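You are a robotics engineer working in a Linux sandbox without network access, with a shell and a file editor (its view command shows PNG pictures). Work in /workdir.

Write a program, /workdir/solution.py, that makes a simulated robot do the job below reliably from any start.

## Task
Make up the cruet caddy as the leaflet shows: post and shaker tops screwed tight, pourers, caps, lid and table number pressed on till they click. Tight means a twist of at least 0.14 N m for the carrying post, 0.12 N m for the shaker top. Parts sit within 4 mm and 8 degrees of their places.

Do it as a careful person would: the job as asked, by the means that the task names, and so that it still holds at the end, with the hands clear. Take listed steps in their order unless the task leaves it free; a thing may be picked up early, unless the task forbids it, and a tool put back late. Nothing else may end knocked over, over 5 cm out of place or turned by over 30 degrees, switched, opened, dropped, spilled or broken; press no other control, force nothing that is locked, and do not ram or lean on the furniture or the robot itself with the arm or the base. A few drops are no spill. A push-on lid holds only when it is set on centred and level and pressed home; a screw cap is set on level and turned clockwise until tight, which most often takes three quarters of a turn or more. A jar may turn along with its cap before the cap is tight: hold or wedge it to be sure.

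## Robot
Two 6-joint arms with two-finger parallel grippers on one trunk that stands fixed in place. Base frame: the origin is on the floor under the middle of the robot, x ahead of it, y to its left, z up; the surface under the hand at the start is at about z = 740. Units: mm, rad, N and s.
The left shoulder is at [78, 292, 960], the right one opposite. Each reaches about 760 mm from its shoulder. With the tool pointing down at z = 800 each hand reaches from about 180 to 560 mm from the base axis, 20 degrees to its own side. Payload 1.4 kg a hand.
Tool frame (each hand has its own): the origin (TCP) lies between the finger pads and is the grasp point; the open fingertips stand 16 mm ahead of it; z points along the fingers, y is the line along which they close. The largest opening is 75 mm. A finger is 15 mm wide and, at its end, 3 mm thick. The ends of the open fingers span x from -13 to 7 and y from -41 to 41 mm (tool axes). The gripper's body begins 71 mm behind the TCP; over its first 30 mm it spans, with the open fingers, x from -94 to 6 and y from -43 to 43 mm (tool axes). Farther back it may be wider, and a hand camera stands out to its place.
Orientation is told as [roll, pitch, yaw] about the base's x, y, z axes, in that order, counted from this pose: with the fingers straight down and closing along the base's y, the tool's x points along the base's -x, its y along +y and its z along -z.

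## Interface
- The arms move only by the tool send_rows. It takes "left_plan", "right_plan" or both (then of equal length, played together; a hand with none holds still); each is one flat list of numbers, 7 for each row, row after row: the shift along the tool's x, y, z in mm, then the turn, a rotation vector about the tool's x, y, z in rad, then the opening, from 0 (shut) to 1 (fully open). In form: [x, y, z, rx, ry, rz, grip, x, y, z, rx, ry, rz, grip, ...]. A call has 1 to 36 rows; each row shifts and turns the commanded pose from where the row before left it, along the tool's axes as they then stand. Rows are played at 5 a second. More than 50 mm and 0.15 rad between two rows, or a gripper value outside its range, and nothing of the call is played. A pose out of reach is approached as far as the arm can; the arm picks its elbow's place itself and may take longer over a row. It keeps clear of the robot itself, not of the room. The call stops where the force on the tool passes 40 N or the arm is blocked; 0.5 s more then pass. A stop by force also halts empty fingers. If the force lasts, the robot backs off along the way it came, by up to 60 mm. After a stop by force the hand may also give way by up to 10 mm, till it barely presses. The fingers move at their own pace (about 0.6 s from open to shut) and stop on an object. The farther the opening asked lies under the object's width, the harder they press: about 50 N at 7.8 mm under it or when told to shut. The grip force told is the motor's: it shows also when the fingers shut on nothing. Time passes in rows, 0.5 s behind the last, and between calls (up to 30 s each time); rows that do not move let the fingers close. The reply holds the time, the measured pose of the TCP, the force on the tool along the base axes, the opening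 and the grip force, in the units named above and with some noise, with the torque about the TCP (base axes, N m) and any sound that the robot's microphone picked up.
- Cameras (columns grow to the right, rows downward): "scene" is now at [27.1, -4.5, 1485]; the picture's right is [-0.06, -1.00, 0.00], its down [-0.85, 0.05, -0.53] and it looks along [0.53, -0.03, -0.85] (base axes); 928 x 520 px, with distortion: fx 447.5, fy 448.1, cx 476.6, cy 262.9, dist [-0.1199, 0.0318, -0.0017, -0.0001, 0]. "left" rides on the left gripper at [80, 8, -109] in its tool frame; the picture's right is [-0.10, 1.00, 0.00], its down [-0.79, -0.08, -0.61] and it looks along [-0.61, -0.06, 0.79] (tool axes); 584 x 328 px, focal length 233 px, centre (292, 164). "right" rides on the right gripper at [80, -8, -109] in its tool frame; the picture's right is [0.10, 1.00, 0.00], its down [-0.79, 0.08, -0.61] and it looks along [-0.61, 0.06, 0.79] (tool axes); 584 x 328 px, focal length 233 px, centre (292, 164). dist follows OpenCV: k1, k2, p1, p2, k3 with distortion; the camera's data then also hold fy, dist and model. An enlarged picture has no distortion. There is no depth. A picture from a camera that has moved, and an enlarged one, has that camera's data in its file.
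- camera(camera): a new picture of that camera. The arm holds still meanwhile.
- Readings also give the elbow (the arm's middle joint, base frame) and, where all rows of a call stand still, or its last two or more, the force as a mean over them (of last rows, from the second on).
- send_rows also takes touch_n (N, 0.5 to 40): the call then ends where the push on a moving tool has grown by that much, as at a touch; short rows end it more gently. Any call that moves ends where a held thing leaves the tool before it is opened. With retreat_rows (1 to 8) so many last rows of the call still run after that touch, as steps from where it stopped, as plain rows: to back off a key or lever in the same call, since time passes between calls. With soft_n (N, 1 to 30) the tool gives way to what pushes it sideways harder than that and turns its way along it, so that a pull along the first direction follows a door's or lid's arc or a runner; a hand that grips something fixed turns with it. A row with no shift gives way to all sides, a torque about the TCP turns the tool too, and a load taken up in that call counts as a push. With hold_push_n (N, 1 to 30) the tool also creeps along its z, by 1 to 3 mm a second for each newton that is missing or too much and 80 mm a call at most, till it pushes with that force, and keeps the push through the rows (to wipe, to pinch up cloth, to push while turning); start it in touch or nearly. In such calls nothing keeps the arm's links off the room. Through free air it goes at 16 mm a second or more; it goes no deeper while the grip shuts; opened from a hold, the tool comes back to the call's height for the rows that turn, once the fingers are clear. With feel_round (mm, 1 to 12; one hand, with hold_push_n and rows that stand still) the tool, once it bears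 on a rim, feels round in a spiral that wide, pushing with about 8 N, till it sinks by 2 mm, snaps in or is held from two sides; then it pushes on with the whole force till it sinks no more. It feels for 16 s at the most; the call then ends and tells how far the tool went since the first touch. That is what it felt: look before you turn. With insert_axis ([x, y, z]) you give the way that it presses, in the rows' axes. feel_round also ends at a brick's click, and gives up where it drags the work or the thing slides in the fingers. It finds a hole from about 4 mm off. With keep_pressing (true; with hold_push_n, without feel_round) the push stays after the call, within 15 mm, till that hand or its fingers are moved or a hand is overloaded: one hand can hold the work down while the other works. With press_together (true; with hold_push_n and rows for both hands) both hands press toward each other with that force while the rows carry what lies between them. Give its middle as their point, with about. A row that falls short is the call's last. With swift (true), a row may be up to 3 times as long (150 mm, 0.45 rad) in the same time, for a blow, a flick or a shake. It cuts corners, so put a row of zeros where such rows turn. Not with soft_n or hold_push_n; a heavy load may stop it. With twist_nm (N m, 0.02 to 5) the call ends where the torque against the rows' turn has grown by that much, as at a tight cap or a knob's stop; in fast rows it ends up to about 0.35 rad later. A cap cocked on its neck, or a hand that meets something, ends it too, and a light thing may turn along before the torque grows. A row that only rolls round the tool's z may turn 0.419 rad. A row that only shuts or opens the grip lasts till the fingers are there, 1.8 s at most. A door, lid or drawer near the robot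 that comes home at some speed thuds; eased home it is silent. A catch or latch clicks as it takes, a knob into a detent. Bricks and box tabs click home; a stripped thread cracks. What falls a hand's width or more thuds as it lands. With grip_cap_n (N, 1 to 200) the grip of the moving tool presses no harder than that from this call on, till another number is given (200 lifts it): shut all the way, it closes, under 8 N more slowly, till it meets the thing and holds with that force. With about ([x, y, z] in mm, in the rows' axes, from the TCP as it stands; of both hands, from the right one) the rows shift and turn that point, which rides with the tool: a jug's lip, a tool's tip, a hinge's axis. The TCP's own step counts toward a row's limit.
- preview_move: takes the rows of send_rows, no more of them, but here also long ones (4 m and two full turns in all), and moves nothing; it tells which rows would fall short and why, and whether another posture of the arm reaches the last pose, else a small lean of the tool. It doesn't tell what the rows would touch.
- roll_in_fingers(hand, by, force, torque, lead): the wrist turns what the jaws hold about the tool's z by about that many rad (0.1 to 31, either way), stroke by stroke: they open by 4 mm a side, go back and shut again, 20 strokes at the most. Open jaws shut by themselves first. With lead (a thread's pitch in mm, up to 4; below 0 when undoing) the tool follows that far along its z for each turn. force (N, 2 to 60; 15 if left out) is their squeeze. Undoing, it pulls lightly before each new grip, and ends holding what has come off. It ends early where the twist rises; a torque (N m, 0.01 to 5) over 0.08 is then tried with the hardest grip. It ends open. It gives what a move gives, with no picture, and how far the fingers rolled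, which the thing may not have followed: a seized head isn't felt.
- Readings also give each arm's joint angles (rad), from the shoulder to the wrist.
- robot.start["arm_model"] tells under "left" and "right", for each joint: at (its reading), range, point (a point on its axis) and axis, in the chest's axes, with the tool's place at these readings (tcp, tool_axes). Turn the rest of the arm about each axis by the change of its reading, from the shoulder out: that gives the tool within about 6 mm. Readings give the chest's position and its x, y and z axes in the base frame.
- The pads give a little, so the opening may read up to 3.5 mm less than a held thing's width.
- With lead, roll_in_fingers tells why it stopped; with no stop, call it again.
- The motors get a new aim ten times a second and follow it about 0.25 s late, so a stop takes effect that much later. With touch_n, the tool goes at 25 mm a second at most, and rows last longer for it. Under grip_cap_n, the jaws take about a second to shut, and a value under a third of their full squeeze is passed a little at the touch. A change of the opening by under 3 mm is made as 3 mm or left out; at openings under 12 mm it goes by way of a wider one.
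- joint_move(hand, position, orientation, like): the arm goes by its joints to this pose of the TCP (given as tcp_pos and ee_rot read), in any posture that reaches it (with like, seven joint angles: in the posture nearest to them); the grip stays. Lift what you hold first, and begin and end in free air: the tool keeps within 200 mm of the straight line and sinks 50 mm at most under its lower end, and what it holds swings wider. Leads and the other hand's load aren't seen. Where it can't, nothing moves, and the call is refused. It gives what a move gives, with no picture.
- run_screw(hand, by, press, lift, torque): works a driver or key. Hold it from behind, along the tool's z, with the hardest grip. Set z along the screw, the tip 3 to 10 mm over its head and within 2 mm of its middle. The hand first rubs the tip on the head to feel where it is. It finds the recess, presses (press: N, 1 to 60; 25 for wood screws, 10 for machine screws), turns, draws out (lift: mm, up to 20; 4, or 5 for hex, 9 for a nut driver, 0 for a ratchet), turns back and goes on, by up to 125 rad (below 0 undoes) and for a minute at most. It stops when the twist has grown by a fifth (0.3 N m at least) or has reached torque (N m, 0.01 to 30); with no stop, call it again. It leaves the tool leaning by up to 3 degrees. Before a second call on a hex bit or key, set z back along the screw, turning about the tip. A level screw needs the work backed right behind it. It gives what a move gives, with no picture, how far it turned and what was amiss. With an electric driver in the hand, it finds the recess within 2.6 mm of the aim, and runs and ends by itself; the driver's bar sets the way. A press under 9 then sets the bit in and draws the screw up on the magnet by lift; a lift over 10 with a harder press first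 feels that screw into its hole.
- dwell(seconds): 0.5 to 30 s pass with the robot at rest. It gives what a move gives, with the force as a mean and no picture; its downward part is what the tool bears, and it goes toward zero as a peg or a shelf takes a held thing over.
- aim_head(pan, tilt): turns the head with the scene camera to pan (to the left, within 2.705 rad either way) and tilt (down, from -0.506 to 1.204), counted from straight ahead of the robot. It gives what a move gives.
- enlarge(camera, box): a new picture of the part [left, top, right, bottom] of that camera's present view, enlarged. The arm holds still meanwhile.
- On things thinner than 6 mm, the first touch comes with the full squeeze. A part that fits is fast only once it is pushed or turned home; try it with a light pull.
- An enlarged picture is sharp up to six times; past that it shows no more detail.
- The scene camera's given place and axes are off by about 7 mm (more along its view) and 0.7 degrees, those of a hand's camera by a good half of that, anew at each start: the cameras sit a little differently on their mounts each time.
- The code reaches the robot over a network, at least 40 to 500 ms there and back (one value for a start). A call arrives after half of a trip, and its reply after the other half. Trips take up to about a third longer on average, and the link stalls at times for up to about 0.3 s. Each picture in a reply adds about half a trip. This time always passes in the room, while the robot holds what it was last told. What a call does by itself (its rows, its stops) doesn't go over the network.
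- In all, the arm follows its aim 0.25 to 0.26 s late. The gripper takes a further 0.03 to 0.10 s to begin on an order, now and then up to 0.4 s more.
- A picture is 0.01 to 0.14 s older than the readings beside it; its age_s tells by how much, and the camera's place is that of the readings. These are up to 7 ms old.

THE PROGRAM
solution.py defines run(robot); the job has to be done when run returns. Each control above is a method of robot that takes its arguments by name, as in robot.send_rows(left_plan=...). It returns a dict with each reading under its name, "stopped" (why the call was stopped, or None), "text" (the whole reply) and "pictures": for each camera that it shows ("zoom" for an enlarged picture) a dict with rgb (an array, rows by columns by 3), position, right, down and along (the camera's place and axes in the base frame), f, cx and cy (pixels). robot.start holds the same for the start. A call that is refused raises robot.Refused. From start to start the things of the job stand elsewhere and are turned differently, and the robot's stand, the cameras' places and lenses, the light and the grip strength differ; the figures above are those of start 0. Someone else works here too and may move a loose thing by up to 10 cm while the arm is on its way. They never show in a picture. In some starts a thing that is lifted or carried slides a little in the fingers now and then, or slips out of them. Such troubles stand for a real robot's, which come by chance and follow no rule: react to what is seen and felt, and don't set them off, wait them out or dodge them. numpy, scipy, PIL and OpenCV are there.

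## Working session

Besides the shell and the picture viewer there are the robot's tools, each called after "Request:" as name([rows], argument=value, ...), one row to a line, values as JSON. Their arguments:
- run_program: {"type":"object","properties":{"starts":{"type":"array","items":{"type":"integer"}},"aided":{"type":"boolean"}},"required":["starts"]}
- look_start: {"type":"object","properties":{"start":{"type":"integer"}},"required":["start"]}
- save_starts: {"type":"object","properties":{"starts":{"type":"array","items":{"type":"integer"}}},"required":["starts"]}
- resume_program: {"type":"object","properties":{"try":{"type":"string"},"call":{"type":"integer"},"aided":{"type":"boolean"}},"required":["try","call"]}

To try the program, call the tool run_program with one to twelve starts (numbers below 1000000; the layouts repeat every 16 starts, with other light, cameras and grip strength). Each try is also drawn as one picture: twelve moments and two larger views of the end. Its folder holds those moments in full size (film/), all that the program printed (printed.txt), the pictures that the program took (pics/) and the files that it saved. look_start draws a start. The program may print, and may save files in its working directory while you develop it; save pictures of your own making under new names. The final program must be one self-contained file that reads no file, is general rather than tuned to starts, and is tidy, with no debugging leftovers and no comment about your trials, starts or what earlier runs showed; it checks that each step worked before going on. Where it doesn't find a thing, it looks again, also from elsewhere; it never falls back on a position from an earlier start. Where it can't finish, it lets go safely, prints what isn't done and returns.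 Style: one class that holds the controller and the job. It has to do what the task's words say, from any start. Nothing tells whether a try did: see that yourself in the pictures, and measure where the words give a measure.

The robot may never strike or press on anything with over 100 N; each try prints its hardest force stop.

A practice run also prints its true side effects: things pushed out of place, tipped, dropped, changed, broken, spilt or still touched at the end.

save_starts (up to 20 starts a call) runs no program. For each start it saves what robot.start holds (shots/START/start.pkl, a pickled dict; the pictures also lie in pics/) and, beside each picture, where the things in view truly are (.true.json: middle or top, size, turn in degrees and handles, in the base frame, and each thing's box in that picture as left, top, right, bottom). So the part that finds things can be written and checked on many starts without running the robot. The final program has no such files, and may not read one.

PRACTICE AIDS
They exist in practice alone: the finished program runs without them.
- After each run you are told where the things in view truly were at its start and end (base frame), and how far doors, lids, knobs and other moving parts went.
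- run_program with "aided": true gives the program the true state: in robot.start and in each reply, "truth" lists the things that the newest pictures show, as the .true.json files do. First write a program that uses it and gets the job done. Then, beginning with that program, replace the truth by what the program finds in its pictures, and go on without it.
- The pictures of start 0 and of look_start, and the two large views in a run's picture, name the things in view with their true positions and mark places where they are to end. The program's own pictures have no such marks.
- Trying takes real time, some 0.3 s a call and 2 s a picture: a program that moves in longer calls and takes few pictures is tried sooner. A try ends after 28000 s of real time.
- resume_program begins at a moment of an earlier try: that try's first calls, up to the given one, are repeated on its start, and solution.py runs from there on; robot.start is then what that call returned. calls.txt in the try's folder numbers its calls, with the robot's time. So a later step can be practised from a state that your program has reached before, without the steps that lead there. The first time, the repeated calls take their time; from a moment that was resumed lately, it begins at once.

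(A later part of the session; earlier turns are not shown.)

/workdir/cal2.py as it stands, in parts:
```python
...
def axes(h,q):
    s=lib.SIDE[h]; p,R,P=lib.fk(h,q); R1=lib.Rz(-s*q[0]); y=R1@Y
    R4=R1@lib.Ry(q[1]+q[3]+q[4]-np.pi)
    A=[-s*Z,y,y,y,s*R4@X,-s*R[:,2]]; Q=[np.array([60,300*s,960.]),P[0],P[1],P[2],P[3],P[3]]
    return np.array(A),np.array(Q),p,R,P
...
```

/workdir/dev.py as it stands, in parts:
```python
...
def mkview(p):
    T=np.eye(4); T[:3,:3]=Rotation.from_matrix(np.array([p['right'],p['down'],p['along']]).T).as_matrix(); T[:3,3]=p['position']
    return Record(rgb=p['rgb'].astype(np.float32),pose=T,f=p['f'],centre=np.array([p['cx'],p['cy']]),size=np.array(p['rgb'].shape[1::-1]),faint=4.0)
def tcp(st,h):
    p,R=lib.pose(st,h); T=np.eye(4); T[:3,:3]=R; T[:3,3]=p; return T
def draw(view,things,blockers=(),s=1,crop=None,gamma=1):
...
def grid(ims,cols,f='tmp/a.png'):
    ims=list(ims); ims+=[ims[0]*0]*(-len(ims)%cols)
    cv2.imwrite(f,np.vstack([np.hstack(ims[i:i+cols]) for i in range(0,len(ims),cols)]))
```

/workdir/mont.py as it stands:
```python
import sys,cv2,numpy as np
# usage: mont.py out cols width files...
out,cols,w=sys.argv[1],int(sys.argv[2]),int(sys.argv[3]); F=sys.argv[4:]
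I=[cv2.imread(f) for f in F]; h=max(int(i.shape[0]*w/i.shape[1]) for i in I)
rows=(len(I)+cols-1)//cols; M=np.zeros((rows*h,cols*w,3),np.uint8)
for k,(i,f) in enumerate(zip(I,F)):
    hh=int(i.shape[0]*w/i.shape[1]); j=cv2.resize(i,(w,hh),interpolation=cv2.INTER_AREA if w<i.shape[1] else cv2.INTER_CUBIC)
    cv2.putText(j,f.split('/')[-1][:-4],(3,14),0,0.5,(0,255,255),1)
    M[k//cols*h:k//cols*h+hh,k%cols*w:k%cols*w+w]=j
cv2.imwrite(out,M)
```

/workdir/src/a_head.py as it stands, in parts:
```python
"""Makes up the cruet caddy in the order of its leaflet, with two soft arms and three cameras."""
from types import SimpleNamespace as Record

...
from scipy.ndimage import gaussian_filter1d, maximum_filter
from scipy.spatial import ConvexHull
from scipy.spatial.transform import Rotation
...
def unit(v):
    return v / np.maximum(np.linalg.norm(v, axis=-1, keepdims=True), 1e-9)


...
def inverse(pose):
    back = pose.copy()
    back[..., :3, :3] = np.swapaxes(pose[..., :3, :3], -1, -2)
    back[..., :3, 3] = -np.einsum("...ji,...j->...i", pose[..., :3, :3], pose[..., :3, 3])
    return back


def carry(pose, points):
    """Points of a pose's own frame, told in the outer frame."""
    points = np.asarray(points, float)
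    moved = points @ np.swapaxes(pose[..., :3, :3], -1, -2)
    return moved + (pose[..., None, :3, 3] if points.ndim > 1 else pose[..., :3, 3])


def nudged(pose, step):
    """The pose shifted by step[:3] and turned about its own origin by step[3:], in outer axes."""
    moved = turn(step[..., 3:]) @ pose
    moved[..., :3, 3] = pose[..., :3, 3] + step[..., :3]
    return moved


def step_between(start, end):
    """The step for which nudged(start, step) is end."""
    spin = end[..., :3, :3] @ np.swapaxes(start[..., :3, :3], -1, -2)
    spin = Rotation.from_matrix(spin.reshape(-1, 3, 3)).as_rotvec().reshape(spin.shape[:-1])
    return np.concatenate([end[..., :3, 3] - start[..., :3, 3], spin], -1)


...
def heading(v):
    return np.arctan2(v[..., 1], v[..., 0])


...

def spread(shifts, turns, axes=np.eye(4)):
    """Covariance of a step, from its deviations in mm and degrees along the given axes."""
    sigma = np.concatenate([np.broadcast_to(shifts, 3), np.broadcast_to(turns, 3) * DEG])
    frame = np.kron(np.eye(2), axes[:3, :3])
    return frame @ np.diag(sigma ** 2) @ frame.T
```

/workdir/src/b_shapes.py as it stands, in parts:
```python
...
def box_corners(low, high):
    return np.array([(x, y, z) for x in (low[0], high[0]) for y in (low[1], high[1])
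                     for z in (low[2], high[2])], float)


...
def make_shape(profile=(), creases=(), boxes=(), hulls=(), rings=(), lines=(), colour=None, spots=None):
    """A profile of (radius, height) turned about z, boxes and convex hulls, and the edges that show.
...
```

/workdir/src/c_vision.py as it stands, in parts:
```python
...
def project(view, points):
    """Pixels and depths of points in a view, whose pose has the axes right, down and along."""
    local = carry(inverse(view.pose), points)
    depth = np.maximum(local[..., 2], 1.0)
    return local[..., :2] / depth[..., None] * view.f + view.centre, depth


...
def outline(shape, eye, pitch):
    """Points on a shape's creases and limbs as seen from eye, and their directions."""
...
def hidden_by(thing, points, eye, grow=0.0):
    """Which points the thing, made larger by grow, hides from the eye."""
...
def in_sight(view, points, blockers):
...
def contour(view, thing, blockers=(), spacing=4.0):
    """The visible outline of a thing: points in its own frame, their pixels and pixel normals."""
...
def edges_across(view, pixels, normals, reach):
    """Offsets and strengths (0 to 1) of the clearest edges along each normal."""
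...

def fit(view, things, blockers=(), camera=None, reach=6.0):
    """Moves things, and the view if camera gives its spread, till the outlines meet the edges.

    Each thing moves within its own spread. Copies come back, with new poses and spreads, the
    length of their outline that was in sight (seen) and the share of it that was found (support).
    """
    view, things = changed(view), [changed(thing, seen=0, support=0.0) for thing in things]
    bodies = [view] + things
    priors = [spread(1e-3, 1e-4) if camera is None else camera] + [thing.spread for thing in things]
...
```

```bash
cd /workdir && cat lib.py dev.py lay.py feas.py solution.py; ls runs; ls runs/004_start8/pics | head -60; nproc; free -g
```

```text
import numpy as np, cv2, time
from scipy.spatial.transform import Rotation as Rot
DOWN=np.diag([-1.,1,-1])
def rv(v): return Rot.from_rotvec(v).as_matrix()
def vr(R): return Rot.from_matrix(R).as_rotvec()
def Rz(a): return rv([0,0,a])
def Ry(a): return rv([0,a,0])
def Rx(a): return rv([a,0,0])
def pose(r,h): return np.array(r[h+'_tcp_pos'],float), Rot.from_euler('xyz',r[h+'_ee_rot']).as_matrix()@DOWN
SIDE={'left':1,'right':-1}
def fk(h,q):
    s=SIDE[h]; q1,q2,_,q3,q4,q5,q6=q
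    R=Rz(-s*q1); p=np.array([60,300*s,960.])+R@[20,0,0]; P=[p]
    R=R@Ry(q2); p=p+R@[0,0,264]; P.append(p)
    R=R@Ry(q3-np.pi/2); p=p+R@[245,0,60]; P.append(p)
    R=R@Ry(q4-np.pi/2); p=p+R@[0,0,-74]; P.append(p)
    R=R@Rx(s*(q5-np.pi/2))@Rz(s*q6); p=p+R@[-44,0,-166.3]
    return p,R@DOWN,P
def ik(h,p,R):
    s=SIDE[h]; w=p-166.3*R[:,2]-44*R[:,0]-[60,300*s,960]
    az=np.arctan2(w[1],w[0]); L=Rz(-az)@R@DOWN; u=L[:,2]
    a5=np.arcsin(-u[1]); b=np.arctan2(u[0],u[2]); M=(Ry(b)@Rx(a5)).T@L; a6=np.arctan2(M[1,0],M[0,0])
    r=np.hypot(w[0],w[1])-20+74*np.sin(b); z=w[2]+74*np.cos(b); d=np.hypot(r,z); l2=np.hypot(245,60)
    c=(d*d-264**2-l2*l2)/(2*264*l2)
    if abs(c)>1: return None
    e=np.arccos(c); q2=np.arctan2(r,z)-np.arctan2(l2*np.sin(e),264+l2*np.cos(e)); q3=e+np.arctan2(60,245)
    return np.array([-s*az,q2,0,q3,b+np.pi-q2-q3,np.pi/2+s*a5,s*a6])
LO=np.array([-2.583,-1.535,0,.035,-1.535,.035,-2.059]);HI=np.array([3.019,2.059,0,3.054,1.535,3.106,2.059])
def ok(h,p,R):
    q=ik(h,np.array(p,float),R); return q is not None and (q>=LO).all() and (q<=HI).all()
import pickle
class Dev:
    def __init__(s,robot):
        s.robot=robot; s.r=robot.start; s.cmd={h:pose(s.r,h) for h in SIDE}; s.g={h:1. for h in SIDE}; s.log=[]; s.n=0
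    def go(s,h,p2=None,R2=None,g=None,v=40,w=0.12,pad=0,**k):
        p,R=s.cmd[h]; p2=p if p2 is None else np.array(p2,float); R2=R if R2 is None else R2
        if g is not None: s.g[h]=g
        W=vr(R.T@R2); n=max(1,int(np.ceil(max(np.linalg.norm(p2-p)/v,np.linalg.norm(W)/w))))
        rows=[];Rk=R
        for i in range(n):
            rows.append(list(Rk.T@(p2-p)/n)+list(W/n)+[s.g[h]]); Rk=Rk@rv(W/n)
        rows+=[[0]*6+[s.g[h]]]*pad
        for i in range(0,len(rows),36):
            s.r=s.robot.send_rows(**{h+'_plan':[float(x) for r in rows[i:i+36] for x in r]},**k)
        s.cmd[h]=(p2,R2)
        if s.r['stopped']: print('STOP',s.r['stopped']); s.cmd[h]=pose(s.r,h)
        return s.r
    def shot(s,cam,box=None,tag=''):
        r=s.robot.enlarge(camera=cam,box=[float(b) for b in box]) if box is not None else s.robot.camera(camera=cam)
        p=dict(r['pictures']['zoom' if box is not None else cam]); 
        p.update(cam=cam,tag=tag,state={k:v for k,v in s.r.items() if k not in('pictures','text','truth')},truth=r.get('truth'))
        s.log.append(p); return p
    def save(s): pickle.dump(s.log,open('log.pkl','wb'))
def proj(p,X):
    R=np.array([p['right'],p['down'],p['along']]); c=(np.array(X,float)-p['position'])@R.T
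    x,y=c[...,0]/c[...,2],c[...,1]/c[...,2]
    if 'dist' not in p: return np.stack([p['f']*x+p['cx'],p['f']*y+p['cy']],-1)
    k1,k2,p1,p2,k3=p['dist']; r2=x*x+y*y; g=1+k1*r2+k2*r2*r2
    return np.stack([p['f']*(x*g+2*p1*x*y+p2*(r2+2*x*x))+p['cx'], p['fy']*(y*g+p1*(r2+2*y*y)+2*p2*x*y)+p['cy']],-1)
def boxat(p,X,w):
    u,v=proj(p,X); H,W=p['rgb'].shape[:2]; h=w*H/W
    u=np.clip(u,w/2,W-w/2); v=np.clip(v,h/2,H-h/2)
    return [u-w/2,v-h/2,u+w/2,v+h/2]
import pickle,sys,time,glob
src=''.join(open(f).read() for f in sorted(glob.glob('/workdir/src/[a-f]_*.py')))
exec(compile(src,'src','exec'))
np.set_printoptions(precision=2,suppress=True,linewidth=170)
import lib
def mkview(p):
    T=np.eye(4); T[:3,:3]=Rotation.from_matrix(np.array([p['right'],p['down'],p['along']]).T).as_matrix(); T[:3,3]=p['position']
    return Record(rgb=p['rgb'].astype(np.float32),pose=T,f=p['f'],centre=np.array([p['cx'],p['cy']]),size=np.array(p['rgb'].shape[1::-1]),faint=4.0)
def tcp(st,h):
    p,R=lib.pose(st,h); T=np.eye(4); T[:3,:3]=R; T[:3,3]=p; return T
def draw(view,things,blockers=(),s=1,crop=None,gamma=1):
    im=cv2.resize((255*(view.rgb/255)**gamma).astype(np.uint8)[...,::-1],None,fx=s,fy=s,interpolation=cv2.INTER_CUBIC).copy(); P=[]
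    for t in things:
        _,px,n=contour(view,t,[*things,*blockers],spacing=5); P.append(px)
        for u in px: cv2.circle(im,tuple(int(round(x*16)) for x in u*s-0.5),14,(255,0,255),-1,cv2.LINE_AA,4)
    if crop:
        c=project(view,carry(things[0].pose,things[0].shape.middle))[0]*s
        im=cv2.getRectSubPix(im,crop,(float(c[0]),float(c[1])))
    return im
def grid(ims,cols,f='tmp/a.png'):
    ims=list(ims); ims+=[ims[0]*0]*(-len(ims)%cols)
    cv2.imwrite(f,np.vstack([np.hstack(ims[i:i+cols]) for i in range(0,len(ims),cols)]))
from dev import *
import json
KIND={'cruet caddy block':'block','ceramic oil cruet':'oil','ceramic vinegar cruet':'vinegar','salt shaker':'salt','pepper shaker':'pepper','toothpick pot':'pot','napkin pack':'napkins','tapas menu':'menu','carrying post':'post','table number':'number','steel pourer':'pourer','pourer cap':'cap','shaker top':'top','toothpick pot lid':'lid'}
def mk(kind,pose,name=None): return Record(name=name or kind,kind=kind,shape=SHAPES[kind],pose=pose,spread=spread([1,1,0],[0,0,.5]))
def from_truth(TT):
    T={}
    for t in TT:
        k=KIND[t['name']]; S=SHAPES[k]; c=np.array(t['centre']); R=turn(Z,t['yaw']*DEG)
        if t['tilt']>45: P=shift(c)@R@turn(Y,np.pi/2)@shift(-S.height/2*Z)
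        else: P=shift([*c[:2],t['foot_top_z'][0]])@R
        n=k if k not in('pourer','cap','top') else k+(' 1' if k+' 1' not in T else ' 2')
        T[n]=mk(k,P,n)
    if 'post' in T: T['stand']=mk('stand',T['post'].pose@shift([-55,0,-4]))
    if 'menu' in T: T['holder']=mk('holder',T['menu'].pose@shift([0,0,-4]))
    return T
def truth(i):
    T={}
    for c in ['scene','left','right']:
        for t in json.load(open(f'/workdir/shots/{i}/pics/000_{c}.true.json'))['things']: T[(t['name'],tuple(t['centre']))]=t
    return from_truth(T.values())
def lid(i):
    p=pickle.load(open(f'/workdir/shots/{i}/start.pkl','rb'))['pictures']['scene']; a=p['rgb'].astype(float)
    m=(a[...,2]>1.8*a[...,0])&(a[...,2]>1.4*a[...,1])&(a[...,2]>70); n,l,st,c=cv2.connectedComponentsWithStats(m.astype(np.uint8)); k=1+st[1:,4].argmax()
    u=cv2.undistortPoints(c[k][None,None],np.array([[p['f'],0,p['cx']],[0,p['fy'],p['cy']],[0,0,1]]),p['dist'])[0,0]*p['f']+[p['cx'],p['cy']]
    return on_level(mkview(p),u,756)-16*Z
from lay import *
GO=dict(post=('block',0,8,30),number=('post',0,0,138),menu=('block',57.6,61,8),napkins=('block',-58.4,61,6),oil=('block',-75,8,10),vinegar=('block',75,8,10))
GO.update({'pourer 1':('oil',0,0,101),'pourer 2':('vinegar',0,0,101),'cap 1':('pourer 1',0,0,37),'cap 2':('pourer 2',0,0,37),'salt':('block',-75,-54,10),'pepper':('block',75,-54,10),'pot':('block',0,-54,10),'lid':('pot',0,0,45),'top 1':('salt',0,0,50),'top 2':('pepper',0,0,50)})
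for i in map(int,sys.argv[1:]):
    c=CruetCaddy(); c.things=truth(i); c.reading_for=lambda h,t:t
    if 'lid' not in c.things: c.things['lid']=mk('lid',shift(lid(i)))
    o=[]; t0=time.time()
    for n,(on,*xyz) in GO.items():
        if n not in c.things: continue
        t=c.things[n]; g=c.things[on].pose@shift(xyz); G=g@(SPINS if is_turned(t) else SPINS[::18])
        m=c.best_move(t,G); s=f'{n}:{m.cost:.1f}'
        tl=lambda m:f"{m.hand[0]}{np.degrees(np.arccos(-(m.goal@m.grasp)[2,2])):.0f}"
        if m.cost<np.inf: s+=tl(m)
        if m.cost>5 and n not in('menu','post'):
            m=c.best_stopover(t,G); s+=f'/{m.cost:.1f}'+(tl(m) if m.cost<np.inf else '')
        o.append(s); t.pose=g
    print(i,f'{time.time()-t0:.0f}s',' '.join(o),flush=True)
import sys; sys.path.insert(0,'/workdir')
from lib import *
np.set_printoptions(precision=3,suppress=True,linewidth=150)
def run(robot):
    d=Dev(robot); rng=np.random.default_rng(1)
    d.go('left',[200,520,970],DOWN); d.go('right',[200,-520,970],DOWN)
    robot.aim_head(pan=0.0,tilt=1.0)
    S=d.shot('scene'); T={}
    for t in S['truth']: T[t['name']]=t
    B=np.array(T['cruet caddy block']['centre'])
    for x in (30,310,588):
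        for y in (60,240): d.shot('scene',[x-30,y,x+340,y+207],'tile')
    d.shot('scene',boxat(S,B,190),'block')
    for t in S['truth'][1:]: d.shot('scene',boxat(S,t['centre'],150),t['name'])
    for h in SIDE:
        n=0; home=d.cmd[h]
        while n<22:
            az=np.arctan2(B[1]-300*SIDE[h],B[0]-60)
            R=Rz(az+rng.uniform(-.6,.6))@Ry(-rng.uniform(-.1,.9))@DOWN@Rz(rng.uniform(-1.7,1.7)*(n%2))
            v=R@[-0.35,0,0.93]
            if v[2]>-0.55: continue
            c=B-v*(rng.uniform(1040,1100)-B[2])/-v[2]; p=c-R@[80,0,-109]
            if p[2]<935 or c[2]<960 or not all(ok(h,d.cmd[h][0]*(1-a)+a*p,d.cmd[h][1]@rv(a*vr(d.cmd[h][1].T@R))) for a in np.linspace(0,1,9)): 
                if rng.random()<0.002: d.go(h,[400,150*SIDE[h],970],Ry(-.3)@DOWN)
                continue
            d.go(h,p,R,pad=2); d.shot(h,None,'cal'); n+=1
        for g in (1,.6,.3,0): d.go(h,g=g,pad=4); d.shot(h,[146,72,438,236],'fingers')
        d.go(h,[400,150*SIDE[h],970],Ry(-.3)@DOWN,g=1); d.go(h,*home)
    d.save()
002_start8
003_start8
004_start8
005_start8
006_start8
007_start8
008_start12
008_start5
008_start8
009_start12
009_start8
000_left.json
000_left.png
000_right.json
000_right.png
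000_scene.json
000_scene.png
002_scene.json
002_scene.png
003_zoom.json
003_zoom.png
004_zoom.json
004_zoom.png
005_zoom.json
005_zoom.png
006_zoom.json
006_zoom.png
007_zoom.json
007_zoom.png
008_zoom.json
008_zoom.png
009_zoom.json
009_zoom.png
010_zoom.json
010_zoom.png
011_zoom.json
011_zoom.png
012_zoom.json
012_zoom.png
013_zoom.json
013_zoom.png
014_zoom.json
014_zoom.png
2
               total        used        free      shared  buff/cache   available
Mem:               3           0           3           0           0           3
Swap:              0           0           0
```

View /workdir/start0/pics/000_scene.png

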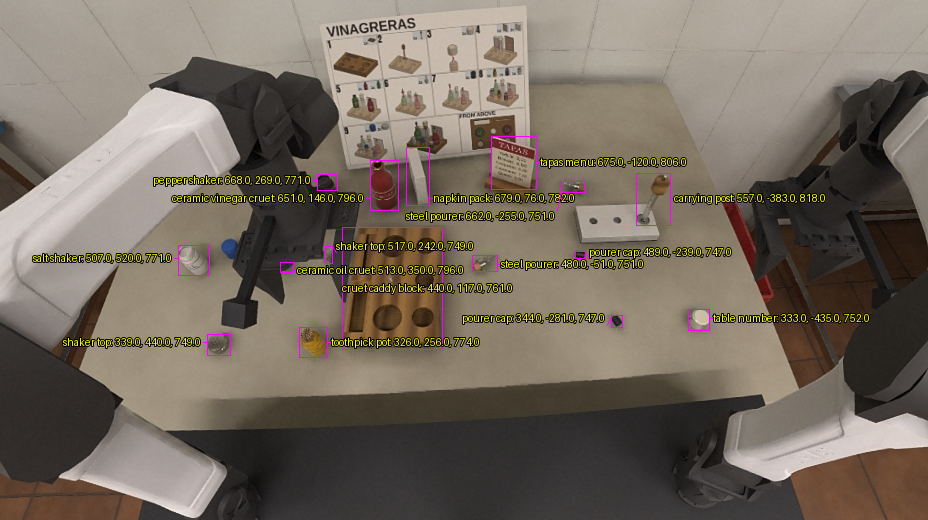

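```bash
cd /workdir && ls runs/004_start8/pics/*.png | wc -l && python3 mont.py tmp/a.png 2 900 runs/004_start8/pics/00[3-6]_zoom.png
```

```text
16
```

View /workdir/tmp/a.png

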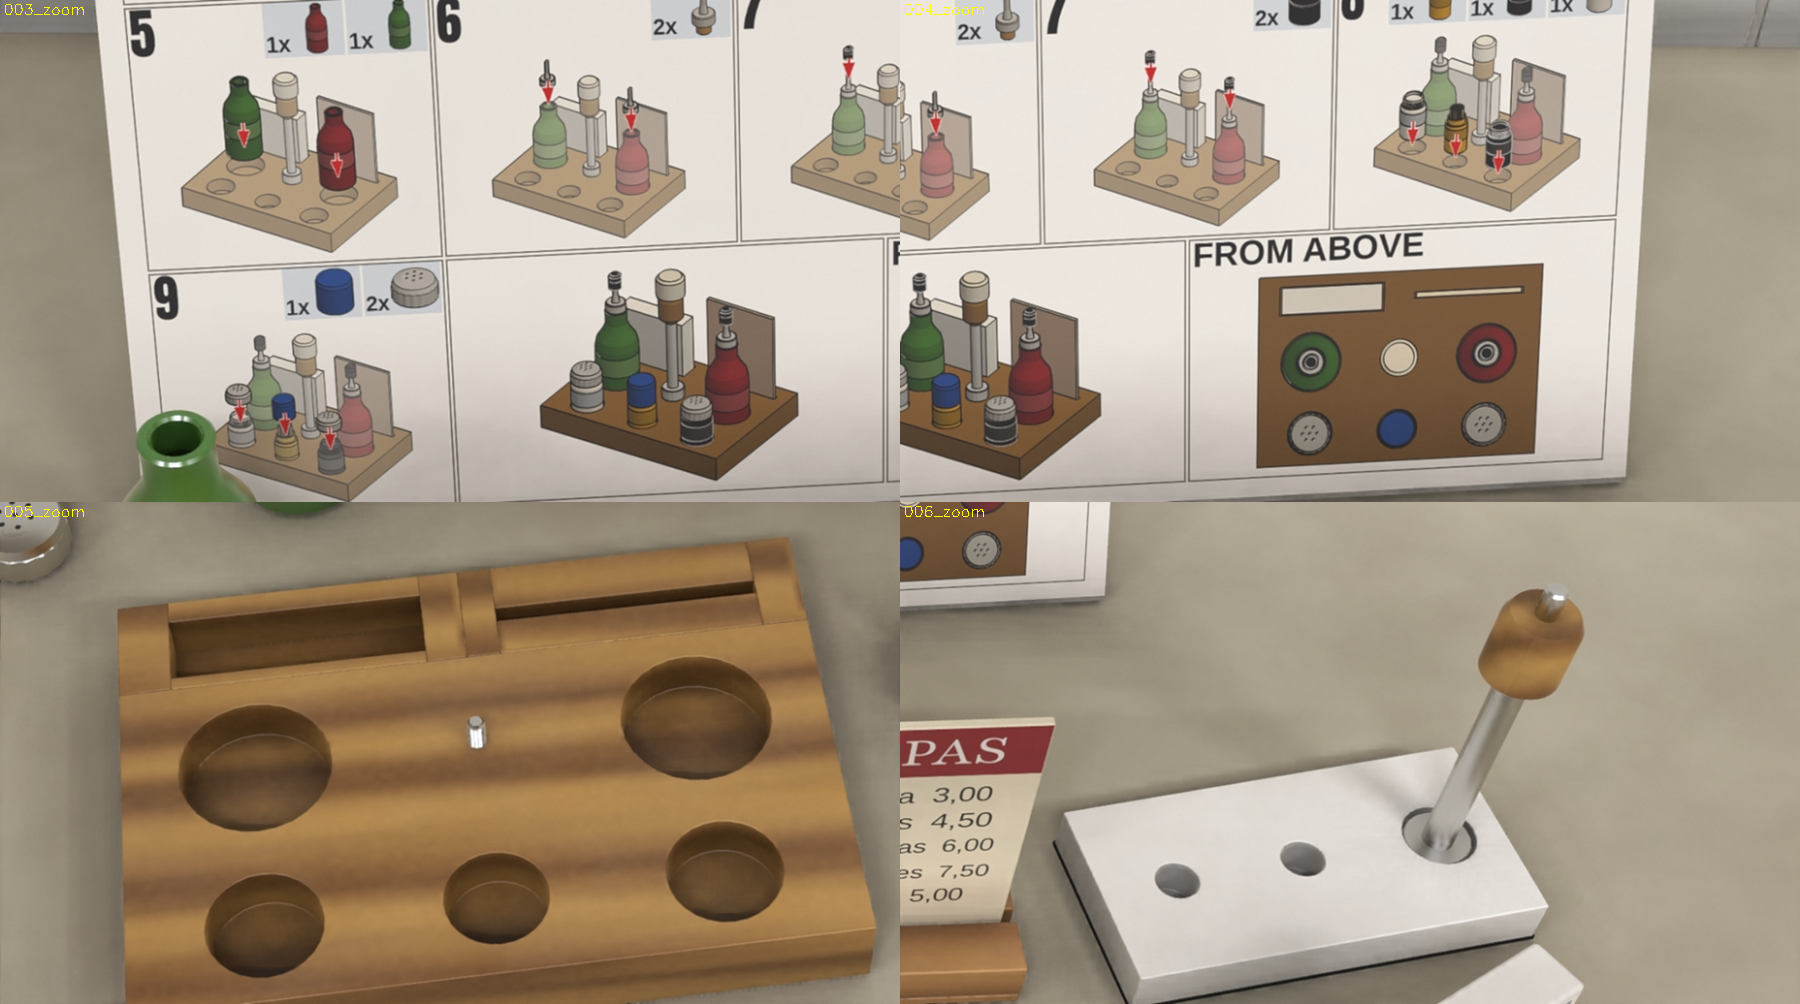

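```bash
cd /workdir && df -h . | tail -1 && cat > tmp/f.py <<'E'
from dev import *
L=pickle.load(open('runs/009_start8/log.pkl','rb'))
F=[p for p in L if p['tag']=='fingers']
ims=[]
for p in F[:4]:
    print(p['cam'],p['f'],p['cx'],p['cy'],p['state'][p['cam']+'_width'])
    ims.append(cv2.resize((255*(p['rgb']/255.)**0.55).astype(np.uint8)[...,::-1],None,fx=1.4,fy=1.4,interpolation=cv2.INTER_CUBIC))
grid(ims,2)
print(L[0]['truth'][:3]); print({k:v for k,v in L[0]['state'].items()})
E
PYTHONPATH=. python3 tmp/f.py
```

```text
/dev/vda        252G  1.7G   80G   3% /Traceback (most recent call last):
  File "/workdir/tmp/f.py", line 1, in <module>
    from dev import *
  File "/workdir/dev.py", line 3, in <module>
    exec(compile(src,'src','exec'))
    ~~~~^^^^^^^^^^^^^^^^^^^^^^^^^^^
  File "src", line 4, in <module>
ModuleNotFoundError: No module named 'cv2'
```

View /workdir/tmp/a.png

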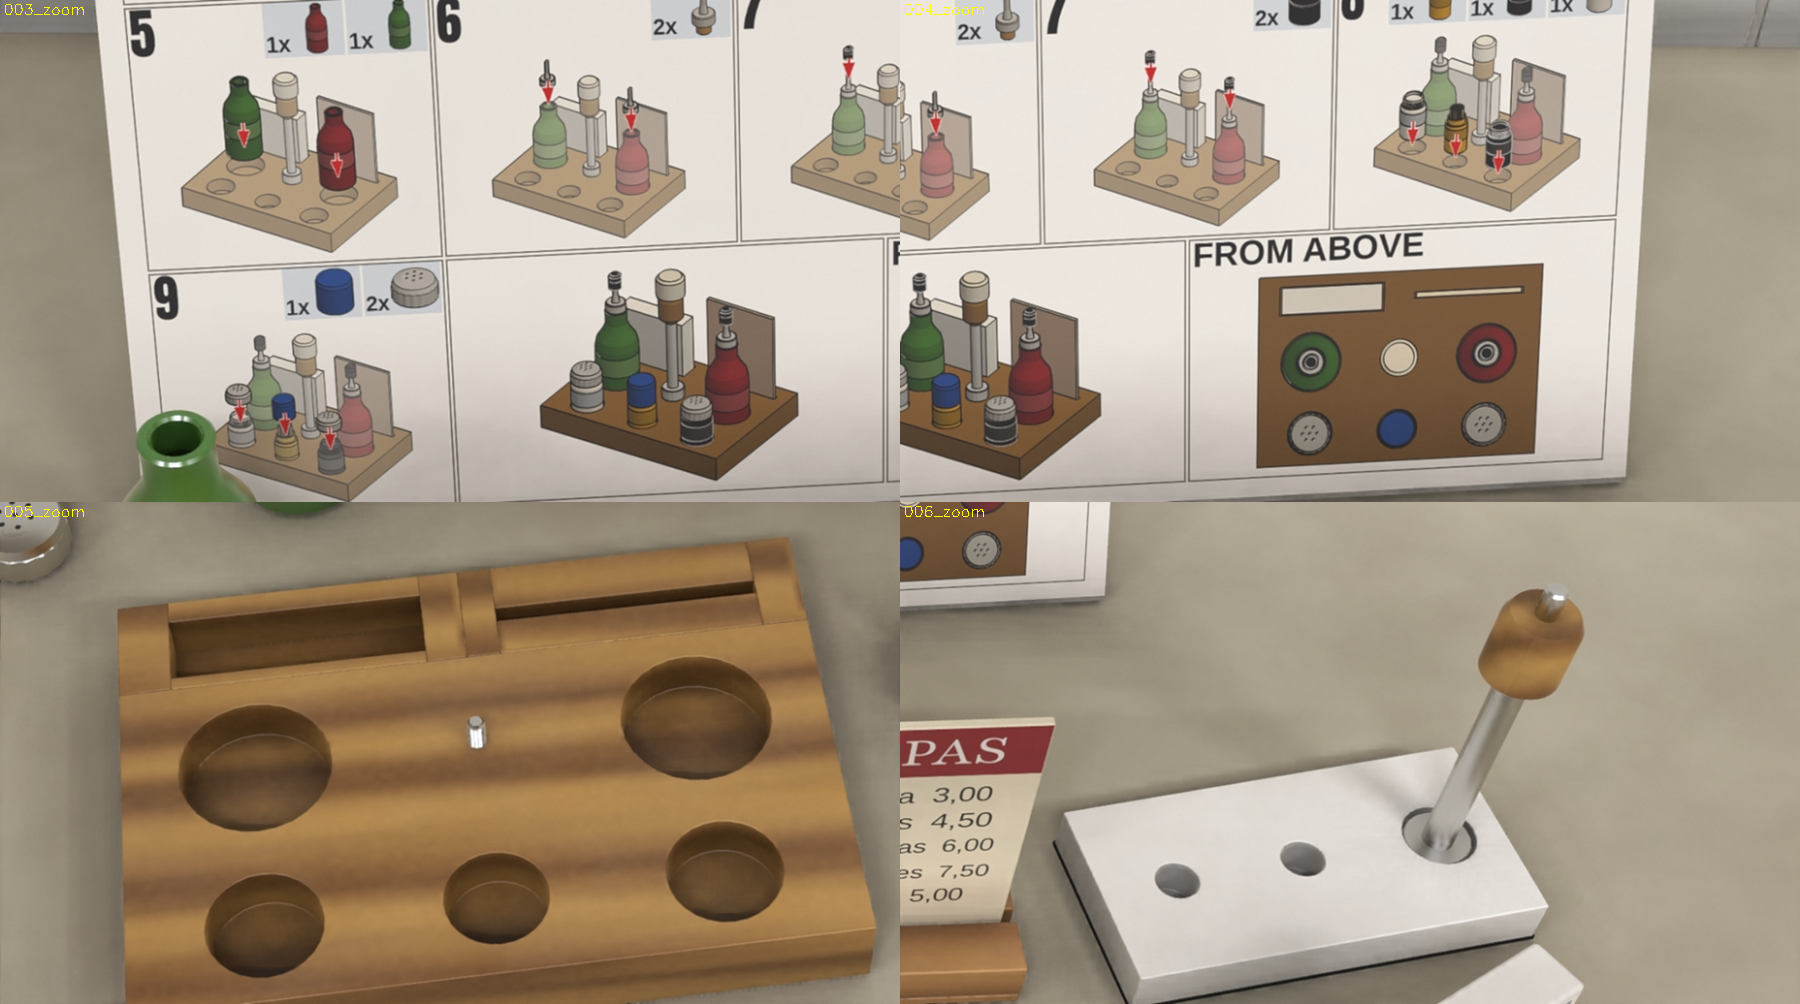

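```bash
cd /workdir && echo $PYTHONPATH && cat > py <<'E'
#!/bin/bash
cd /workdir; rm -f tmp/a.png; PYTHONPATH=/workdir:$PYTHONPATH exec python3 "$@"
E
chmod +x py && ./py tmp/f.py
```

```text
left 466.3 292.0 184.0 75.0
left 466.3 292.0 184.0 44.9
left 466.3 292.0 184.0 23.1
left 466.3 292.0 184.0 0.0
[{'name': 'cruet caddy block', 'centre': [528.0, 59.0, 761.0], 'size': [240.0, 164.0, 42.0], 'yaw': -81.0, 'tilt': 0, 'foot_top_z': [740.0, 782.0]}, {'name': 'ceramic oil cruet', 'centre': [682.0, 136.0, 796.0], 'size': [49.0, 49.0, 112.0], 'yaw': -145.0, 'tilt': 0, 'foot_top_z': [740.0, 852.0]}, {'name': 'ceramic vinegar cruet', 'centre': [554.0, 490.0, 796.0], 'size': [49.0, 49.0, 112.0], 'yaw': 79.0, 'tilt': 0, 'foot_top_z': [740.0, 852.0]}]
{'stopped': None, 'clock': 2.4, 'left_tcp_pos': [201.1, 519.7, 970.4], 'left_ee_rot': [0.007, 0.005, 0.007], 'left_force': [-2.2, -2.0, -1.8], 'left_torque': [0.04, 0.03, 0.02], 'left_width': 75.0, 'left_grip_force': 0.0, 'left_joint angles': [-0.866, 0.058, 0.0, 1.806, 1.276, 1.58, -0.86], 'left_elbow': [82.9, 326.8, 1224.1], 'right_tcp_pos': [200.1, -519.3, 968.3], 'right_ee_rot': [-0.002, 0.006, -0.007], 'right_force': [-1.6, 1.4, -2.3], 'right_torque': [-0.07, -0.03, -0.05], 'right_width': 75.0, 'right_grip_force': 0.1, 'right_joint angles': [-0.869, 0.059, 0.0, 1.812, 1.272, 1.576, -0.862], 'right_elbow': [83.0, -327.0, 1224.0], "right joints allow a turn about the tool's z of": [3.142, -1.047], 'chest position': [-0.1, -0.0, 959.9], 'chest axes': [[1.0, 0.0, 0.0], [0.0, 1.0, 0.0], [0.0, 0.0, 1.0]], 'head pan, tilt': [-0.028, 1.077]}
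```

View /workdir/tmp/a.png

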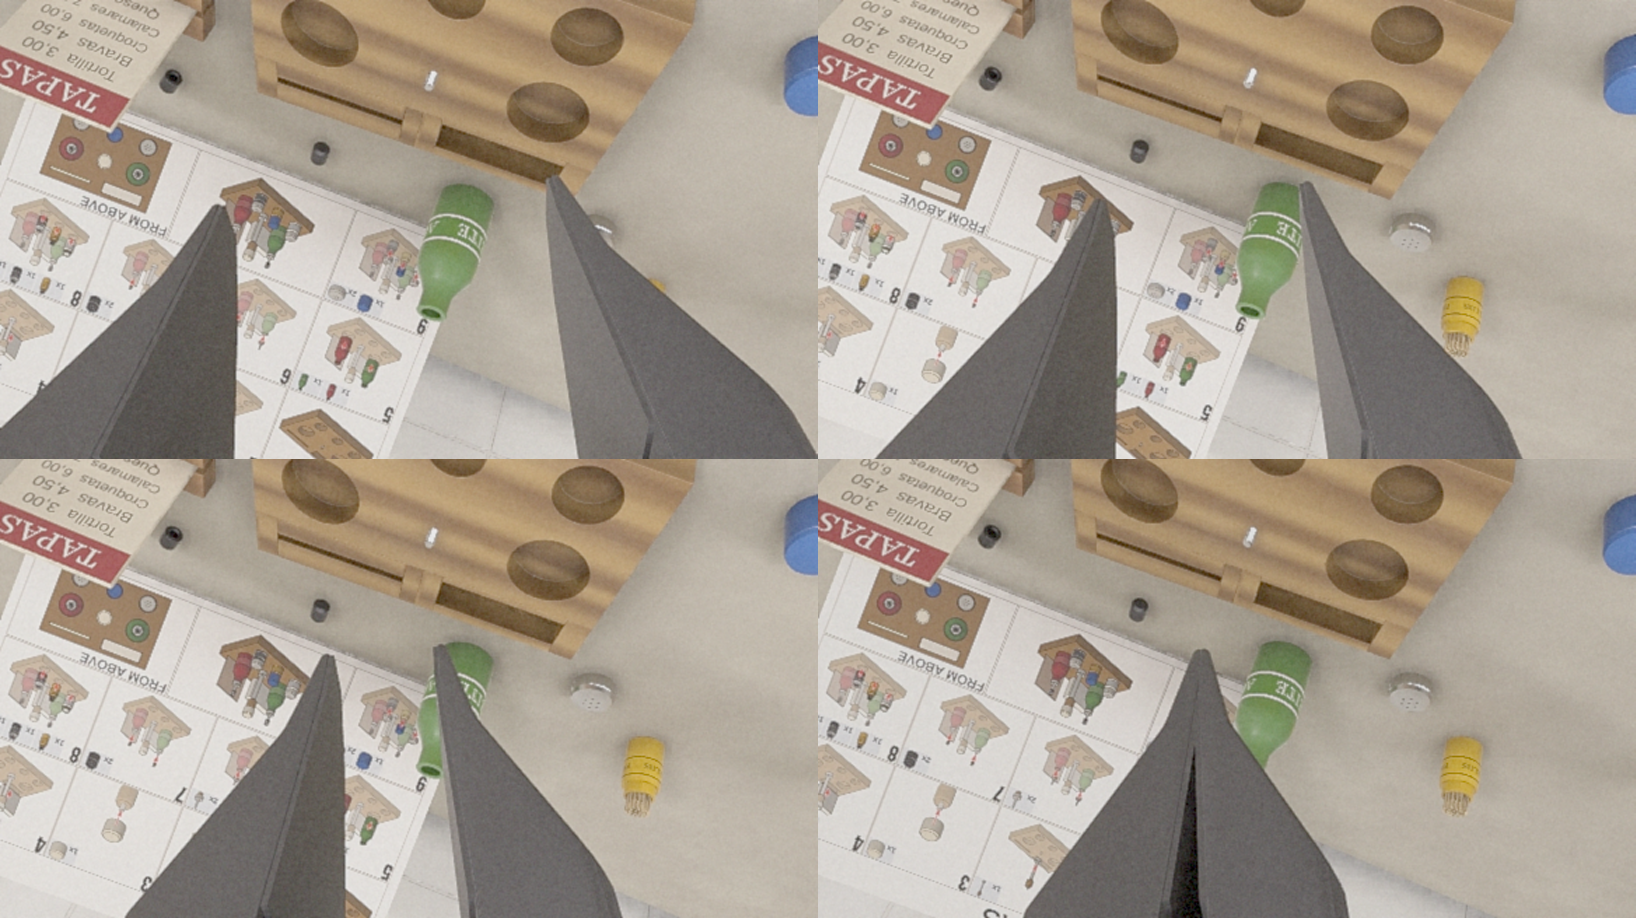

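```bash
cd /workdir && python3 - <<'E'
s=open('src/c_vision.py').read()
i=s.index('def fit(view'); 
s=s[:i]+'''def pixel_slopes(view, thing, points, directions):
    """How far the points' pixels move along the directions, for each part of a step of the thing."""
    pixels, depth = project(view, points)
    sideways = np.sum(directions * (pixels - view.centre), -1, keepdims=True) / view.f
    across = np.hstack([directions, -sideways]) @ view.pose[:3, :3].T * (view.f / depth)[:, None]
    return np.hstack([across, np.cross(points - thing.pose[:3, 3], across)])


def fit(view, thing, blockers, guess, reach):
    """Moves a thing from a guessed pose, within its spread, till its outline meets the edges.

    The copy that comes back tells how much of the outline was in sight (seen) and found (support),
    how unlikely the move is (surprise), and the picture's information and pull at that pose.
    """
    moved = changed(thing, pose=guess, support=0.0, surprise=0.0)
    for span in (reach, max(reach / 2, 3), 3):
        local, pixels, normals = contour(view, moved, blockers)
        moved.seen = len(local)
        if moved.seen < 8:
            return changed(moved, support=0.0)
        offsets, strengths = edges_across(view, pixels, normals, np.ceil(span))
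        targets = offsets + np.sum(pixels * normals, -1)[:, None]
        for width in np.geomspace(span * 0.7, max(span * 0.25, 0.9), 4):
            points = carry(moved.pose, local)
            pixels, depth = project(view, points)
            misses = targets - np.sum(pixels * normals, -1)[:, None]
            votes = strengths * np.exp(-0.5 * (misses / width) ** 2)
            total = votes.sum(-1)
            miss = np.sum(votes * misses, -1) / (total + 1e-9)
            weight = total / (total + 0.3) / (width ** 2 + (0.4 * view.f / depth) ** 2)
            slopes = pixel_slopes(view, moved, points, normals)
            moved.information = slopes.T @ (slopes * weight[:, None])
            wish = slopes.T @ (weight * miss) + moved.information @ step_between(thing.pose, moved.pose)
            moved.pull = np.linalg.solve(np.eye(6) + moved.information @ thing.spread, wish)
            moved.pose = nudged(thing.pose, thing.spread @ moved.pull)
    slack = np.hypot(1.0, 0.2 * view.f / depth)[:, None]
    moved.support = float((strengths * np.exp(-0.5 * (misses / slack) ** 2)).max(-1).mean())
    moved.surprise = float(moved.pull @ thing.spread @ moved.pull)
    return moved


def shrunk(view, factor):
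    """The view at a smaller size, with maps of how clear an edge is for eight directions of its normal."""
    if factor not in view.levels:
        small = cv2.resize(view.rgb, None, fx=1 / factor, fy=1 / factor, interpolation=cv2.INTER_AREA)
        smooth = cv2.GaussianBlur(small, (0, 0), 0.9)
        gx, gy = cv2.Sobel(smooth, -1, 1, 0) / 8, cv2.Sobel(smooth, -1, 0, 1) / 8
        xx, xy, yy = (cv2.GaussianBlur(part.sum(-1), (0, 0), 0.8) for part in (gx * gx, gx * gy, gy * gy))
        maps = [np.maximum(((xx - yy) * np.cos(angle) + 2 * xy * np.sin(angle)) / (xx + yy + view.faint ** 2), 0)
                for angle in np.arange(8) * np.pi / 4]
        view.levels[factor] = changed(
            view, rgb=small, f=view.f / factor, centre=view.centre / factor, size=np.array(small.shape[1::-1]),
            edges=[cv2.GaussianBlur((aligned ** 2).astype(np.float32), (0, 0), 0.8) for aligned in maps])
    return view.levels[factor]


def mean_over(maps, layers, pixels, reach):
    """Mean of the maps' values at the pixels, for each shift of them up to reach."""
    total = np.zeros((2 * reach + 1, 2 * reach + 1), np.float32)
    height, width = maps[0].shape
    for layer, (u, v) in zip(layers, pixels.astype(int)):
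        top, left = max(v - reach, 0), max(u - reach, 0)
        part = maps[layer][top:min(v + reach + 1, height), left:min(u + reach + 1, width)]
        row, column = top - v + reach, left - u + reach
        total[row:row + part.shape[0], column:column + part.shape[1]] += part
    return total / max(len(pixels), 1)


def guesses(view, thing, blockers):
    """Likely poses of a thing within its spread, and how many pixels off they may still be."""
    local, pixels, normals = contour(view, thing, blockers)
    if len(local) < 8:
        return [], 0
    points = carry(thing.pose, local)
    slopes = pixel_slopes(view, thing, points, normals)
    if np.mean(np.sum(slopes @ thing.spread * slopes, -1)) < 1.5 ** 2:
        return [thing.pose], 5
    sliding = pixel_slopes(view, thing, np.tile(points.mean(0), (2, 1)), np.eye(2))
    firmness = np.linalg.inv(sliding @ thing.spread @ sliding.T + 0.01 * np.eye(2))
    gain = thing.spread @ sliding.T @ firmness
    sizes, ways = np.linalg.eigh(thing.spread - gain @ sliding @ thing.spread)
    ways = ways * np.sqrt(np.maximum(sizes, 0))
    _, sizes, mixes = np.linalg.svd(slopes @ ways / np.sqrt(len(local)), full_matrices=False)
    factor = int(np.clip(min(max(sizes[0] / 3, view.f / project(view, points[0])[1] / 1.5), pixels.std(0).max() / 9), 1, 4))
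    small = shrunk(view, factor)
    reach = int(min(3.5 / np.sqrt(np.linalg.eigvalsh(firmness)[0]) / factor + 2, 150))
    shifts = factor * np.stack(np.meshgrid(*[np.arange(-reach, reach + 1)] * 2), -1)
    counts = np.minimum(np.round(1.1 * sizes[:3] / factor), (6, 2, 1)).astype(int)
    found = []
    for amounts in product(*[np.linspace(-2.5, 2.5, 2 * count + 1) if count else [0] for count in counts]):
        if np.dot(amounts, amounts) < 9:
            pose = nudged(thing.pose, ways @ mixes[:3].T @ amounts)
            _, pixels, normals = contour(small, changed(thing, pose=pose), blockers, 3.0)
            score = mean_over(small.edges, np.round(heading(normals) * 8 / np.pi).astype(int) % 8, pixels, reach)
            score -= 0.006 * (np.sum(shifts @ firmness * shifts, -1) + np.dot(amounts, amounts))
            peaks = np.where(score == maximum_filter(score, 7), score, -1).ravel()
            found += [(peaks[i], nudged(pose, gain @ shifts.reshape(-1, 2)[i])) for i in np.argsort(-peaks)[:3]]
    found.sort(key=lambda candidate: -candidate[0])
    return [pose for score, pose in found[:4] if score > 0.7 * found[0][0]], 3 + 3 * factor


def find(view, thing, blockers):
    """The best fit of a thing in a view, or None where it is out of sight."""
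    poses, reach = guesses(view, thing, blockers)
    fits = [fit(view, thing, blockers, pose, reach) for pose in poses]
    return max(fits, key=lambda found: found.support - 0.004 * found.surprise, default=None)


'''
open('src/c_vision.py','w').write(s)
s=open('src/a_head.py').read()
s=s.replace('from types import','from itertools import product\nfrom types import').replace('from scipy.spatial import','from scipy.sparse.csgraph import dijkstra\nfrom scipy.spatial import')
s=s.replace('def spread(','''def lever(start, end):
    """Maps a step of one pose to the step of another that is fixed to it."""
    matrix = np.eye(6)
    matrix[:3, 3:] = np.cross(np.eye(3), end[:3, 3] - start[:3, 3]).T
    return matrix


def in_axes(pose):
    """Maps a step told in a pose's own axes to the outer axes."""
    return np.kron(np.eye(2), pose[:3, :3])


def spread(''').replace('''    frame = np.kron(np.eye(2), axes[:3, :3])
    return frame @ np.diag(sigma ** 2) @ frame.T
''','''    return in_axes(axes) @ np.diag(sigma ** 2) @ in_axes(axes).T


def changed(record, **fields):
    return Record(**{**vars(record), **fields})
''')
open('src/a_head.py','w').write(s)
E
git init -q 2>/dev/null; printf 'runs\nshots\ntmp\npics\n__pycache__\nstart0\n' > .gitignore; git add -A >/dev/null; git commit -qm wip; 
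cat > refine.py <<'E'
"""joint refinement of shape parameters and poses from edges (dev tool)"""
from dev import *
def obs_rows(view,thing,blockers,builder,par,span,width):
    eye=view.pose[:3,3]; dist=np.linalg.norm(carry(thing.pose,thing.shape.middle)-eye); pitch=max(3*dist/view.f,thing.shape.radius/80)
    le=carry(inverse(thing.pose),eye); local,tan=outline(thing.shape,le,pitch); pts=carry(thing.pose,local)
    seen=in_sight(view,pts,[b for b in blockers if b.name!=thing.name]); seen[seen]=~hidden_by(thing,pts[seen],eye)
    if seen.sum()<8: return None
    px,depth=project(view,pts[seen]); al=unit(project(view,carry(thing.pose,(local+.1*tan)[seen]))[0]-px); n=al[:,::-1]*[1,-1]
    off,st=edges_across(view,px,n,np.ceil(span)); v=st*np.exp(-.5*(off/width)**2); tot=v.sum(-1); miss=(v*off).sum(-1)/(tot+1e-9)
    w=tot/(tot+.3)/(width**2+(.15*view.f/depth)**2); J=pixel_slopes(view,thing,pts[seen],n); Js=np.zeros((len(px),len(par)))
    for i,sh in enumerate(builder):
        l2=outline(sh,le,pitch)[0]
        if len(l2)==len(local): Js[:,i]=np.sum((l2-local)[seen]@thing.pose[:3,:3].T*J[:,:3],-1)/1e-4
    return J,Js,miss,w,(st*np.exp(-.5*(off/1.2)**2)).max(-1).mean()
E
cat > tmp/f.py <<'E'
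from refine import *
def fshape(p,op):
    zt=16; x0,yt,z1,y1,y2,yi2,zi,xf,xf1,xf2,xt,zr,yi3=p
    lines=[];hulls=[]
    for w in(-1,1):
        P=lambda x,y,z:(x,w*(op/2+y),z)
        inner=lambda z:np.interp(z,(-55,zi),(yi2,0))
        lines+=[(P(x0,yt,zr),P(x0,y1,z1)),(P(x0,y1,z1),P(x0,y2,-45))]
        if op>30: lines+=[(P(xf1,inner(0),0),P(xf2,inner(-30),-30)),(P(xf,0,16),P(xf1,inner(0),0))]
        lines+=[(P(xt,0.2,16),P(xt,yt-.3,16))]
    return Record(**{**vars(make_shape(hulls=[box_corners((-90,-40,-100),(0,40,-71))],lines=lines)),'middle':np.zeros(3),'radius':50})
par=np.array([6.5,2.5,-12,6.2,23,3.5,10,-6,-21.7,-51,-6,14,0]); sig=np.array([.1,1,3,1,3,.5,.1,2,3,5,2,.01,.01])
obs=[]
def fv(p,st,h):
    v=mkview(p); v.pose=inverse(tcp(st,h))@v.pose; return v
g=0
for s in (8,12):
    L=pickle.load(open(f'runs/009_start{s}/log.pkl','rb'))
    for h in SIDES:
        for p in L:
            if p['tag']=='fingers' and p['cam']==h: obs.append((g,fv(p,p['state'],h),p['state'][h+'_width']))
        g+=1
for i in range(16):
    st=pickle.load(open(f'shots/{i}/start.pkl','rb'))
    for h in SIDES: obs.append((g,fv(st['pictures'][h],st,h),st[h+'_width'])); g+=1
poses=[np.eye(4) for _ in range(g)]; cam=[None]*g; done=set()
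for k,v,op in obs:
    if k in done: continue
    done.add(k); S=lever(v.pose,np.eye(4))@spread(2.5,.3)@lever(v.pose,np.eye(4)).T; cam[k]=np.linalg.inv(S)
    f=find(v,Record(name='f',shape=fshape(par,op),pose=np.eye(4),spread=S),[]); poses[k]=f.pose
p0=par.copy()
for it,(span,wd) in enumerate([(6,3),(5,2),(4,1.5),(3,1),(3,1),(3,.8)]):
    n=len(par); A=np.zeros((n+6*g,)*2); b=np.zeros(n+6*g); A[:n,:n]=np.diag(sig**-2.); b[:n]=(p0-par)/sig**2; sup=[]
    for k in range(g): sl=slice(n+6*k,n+6*k+6); A[sl,sl]+=cam[k]; b[sl]-=cam[k]@step_between(np.eye(4),poses[k])
    for k,v,op in obs:
        J,Js,m,w,su=obs_rows(v,Record(name='f',shape=fshape(par,op),pose=poses[k]),[],[fshape(par+1e-4*e,op) for e in np.eye(n)],par,span,wd); sup.append(su)
        ix=np.r_[:n,n+6*k:n+6*k+6]; JJ=np.hstack([Js,J]); A[np.ix_(ix,ix)]+=JJ.T@(JJ*w[:,None]); b[ix]+=JJ.T@(w*m)
    d=np.linalg.solve(A,b); par=par+d[:n]; poses=[nudged(P,s) for P,s in zip(poses,d[n:].reshape(-1,6))]
    print(par,np.mean(sup[:16]).round(2),np.mean(sup[16:]).round(2))
D=np.array([step_between(np.eye(4),P) for P in poses])*[1,1,1,57,57,57]; print(D[::2].mean(0),D[1::2].mean(0),D.std(0))
grid([draw(obs[i][1],[Record(name='f',shape=fshape(par,obs[i][2]),pose=poses[obs[i][0]])],s=2,gamma=.55)[200:,200:1000] for i in (0,3,12,13)],2)
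E
sed -i "s/faint=4.0)/faint=4.0,levels={})/; s/\[a-f\]_/[a-y]_/" dev.py; ./py tmp/f.py
```

```text
[  6.5    2.19 -14.12   6.78  21.48   2.92   9.99  -5.96 -21.78 -47.48  -6.97  14.     0.  ] 0.57 0.82
[  6.5    2.04 -14.41   6.93  20.95   2.69   9.99  -6.06 -21.89 -46.4   -7.04  14.     0.  ] 0.64 0.86
[  6.5    1.95 -14.45   6.97  20.61   2.54   9.99  -5.89 -21.6  -45.55  -7.11  14.     0.  ] 0.67 0.9
[  6.5    1.95 -14.25   7.    20.44   2.4    9.98  -5.43 -21.11 -44.6   -7.06  14.     0.  ] 0.7 0.93
[  6.49   1.95 -14.02   7.01  20.37   2.39   9.98  -5.21 -20.95 -44.33  -7.06  14.     0.  ] 0.72 0.96
[  6.48   1.99 -13.73   7.05  20.37   2.4    9.98  -4.9  -20.68 -44.08  -7.04  14.     0.  ] 0.73 0.96
[ 0.72 -0.23 -0.07  0.01 -0.01 -0.  ] [-1.02 -0.13  0.07 -0.08  0.07  0.03] [3.44 2.68 3.85 0.2  0.16 0.16]bash: git: command not found
bash: git: command not found
```

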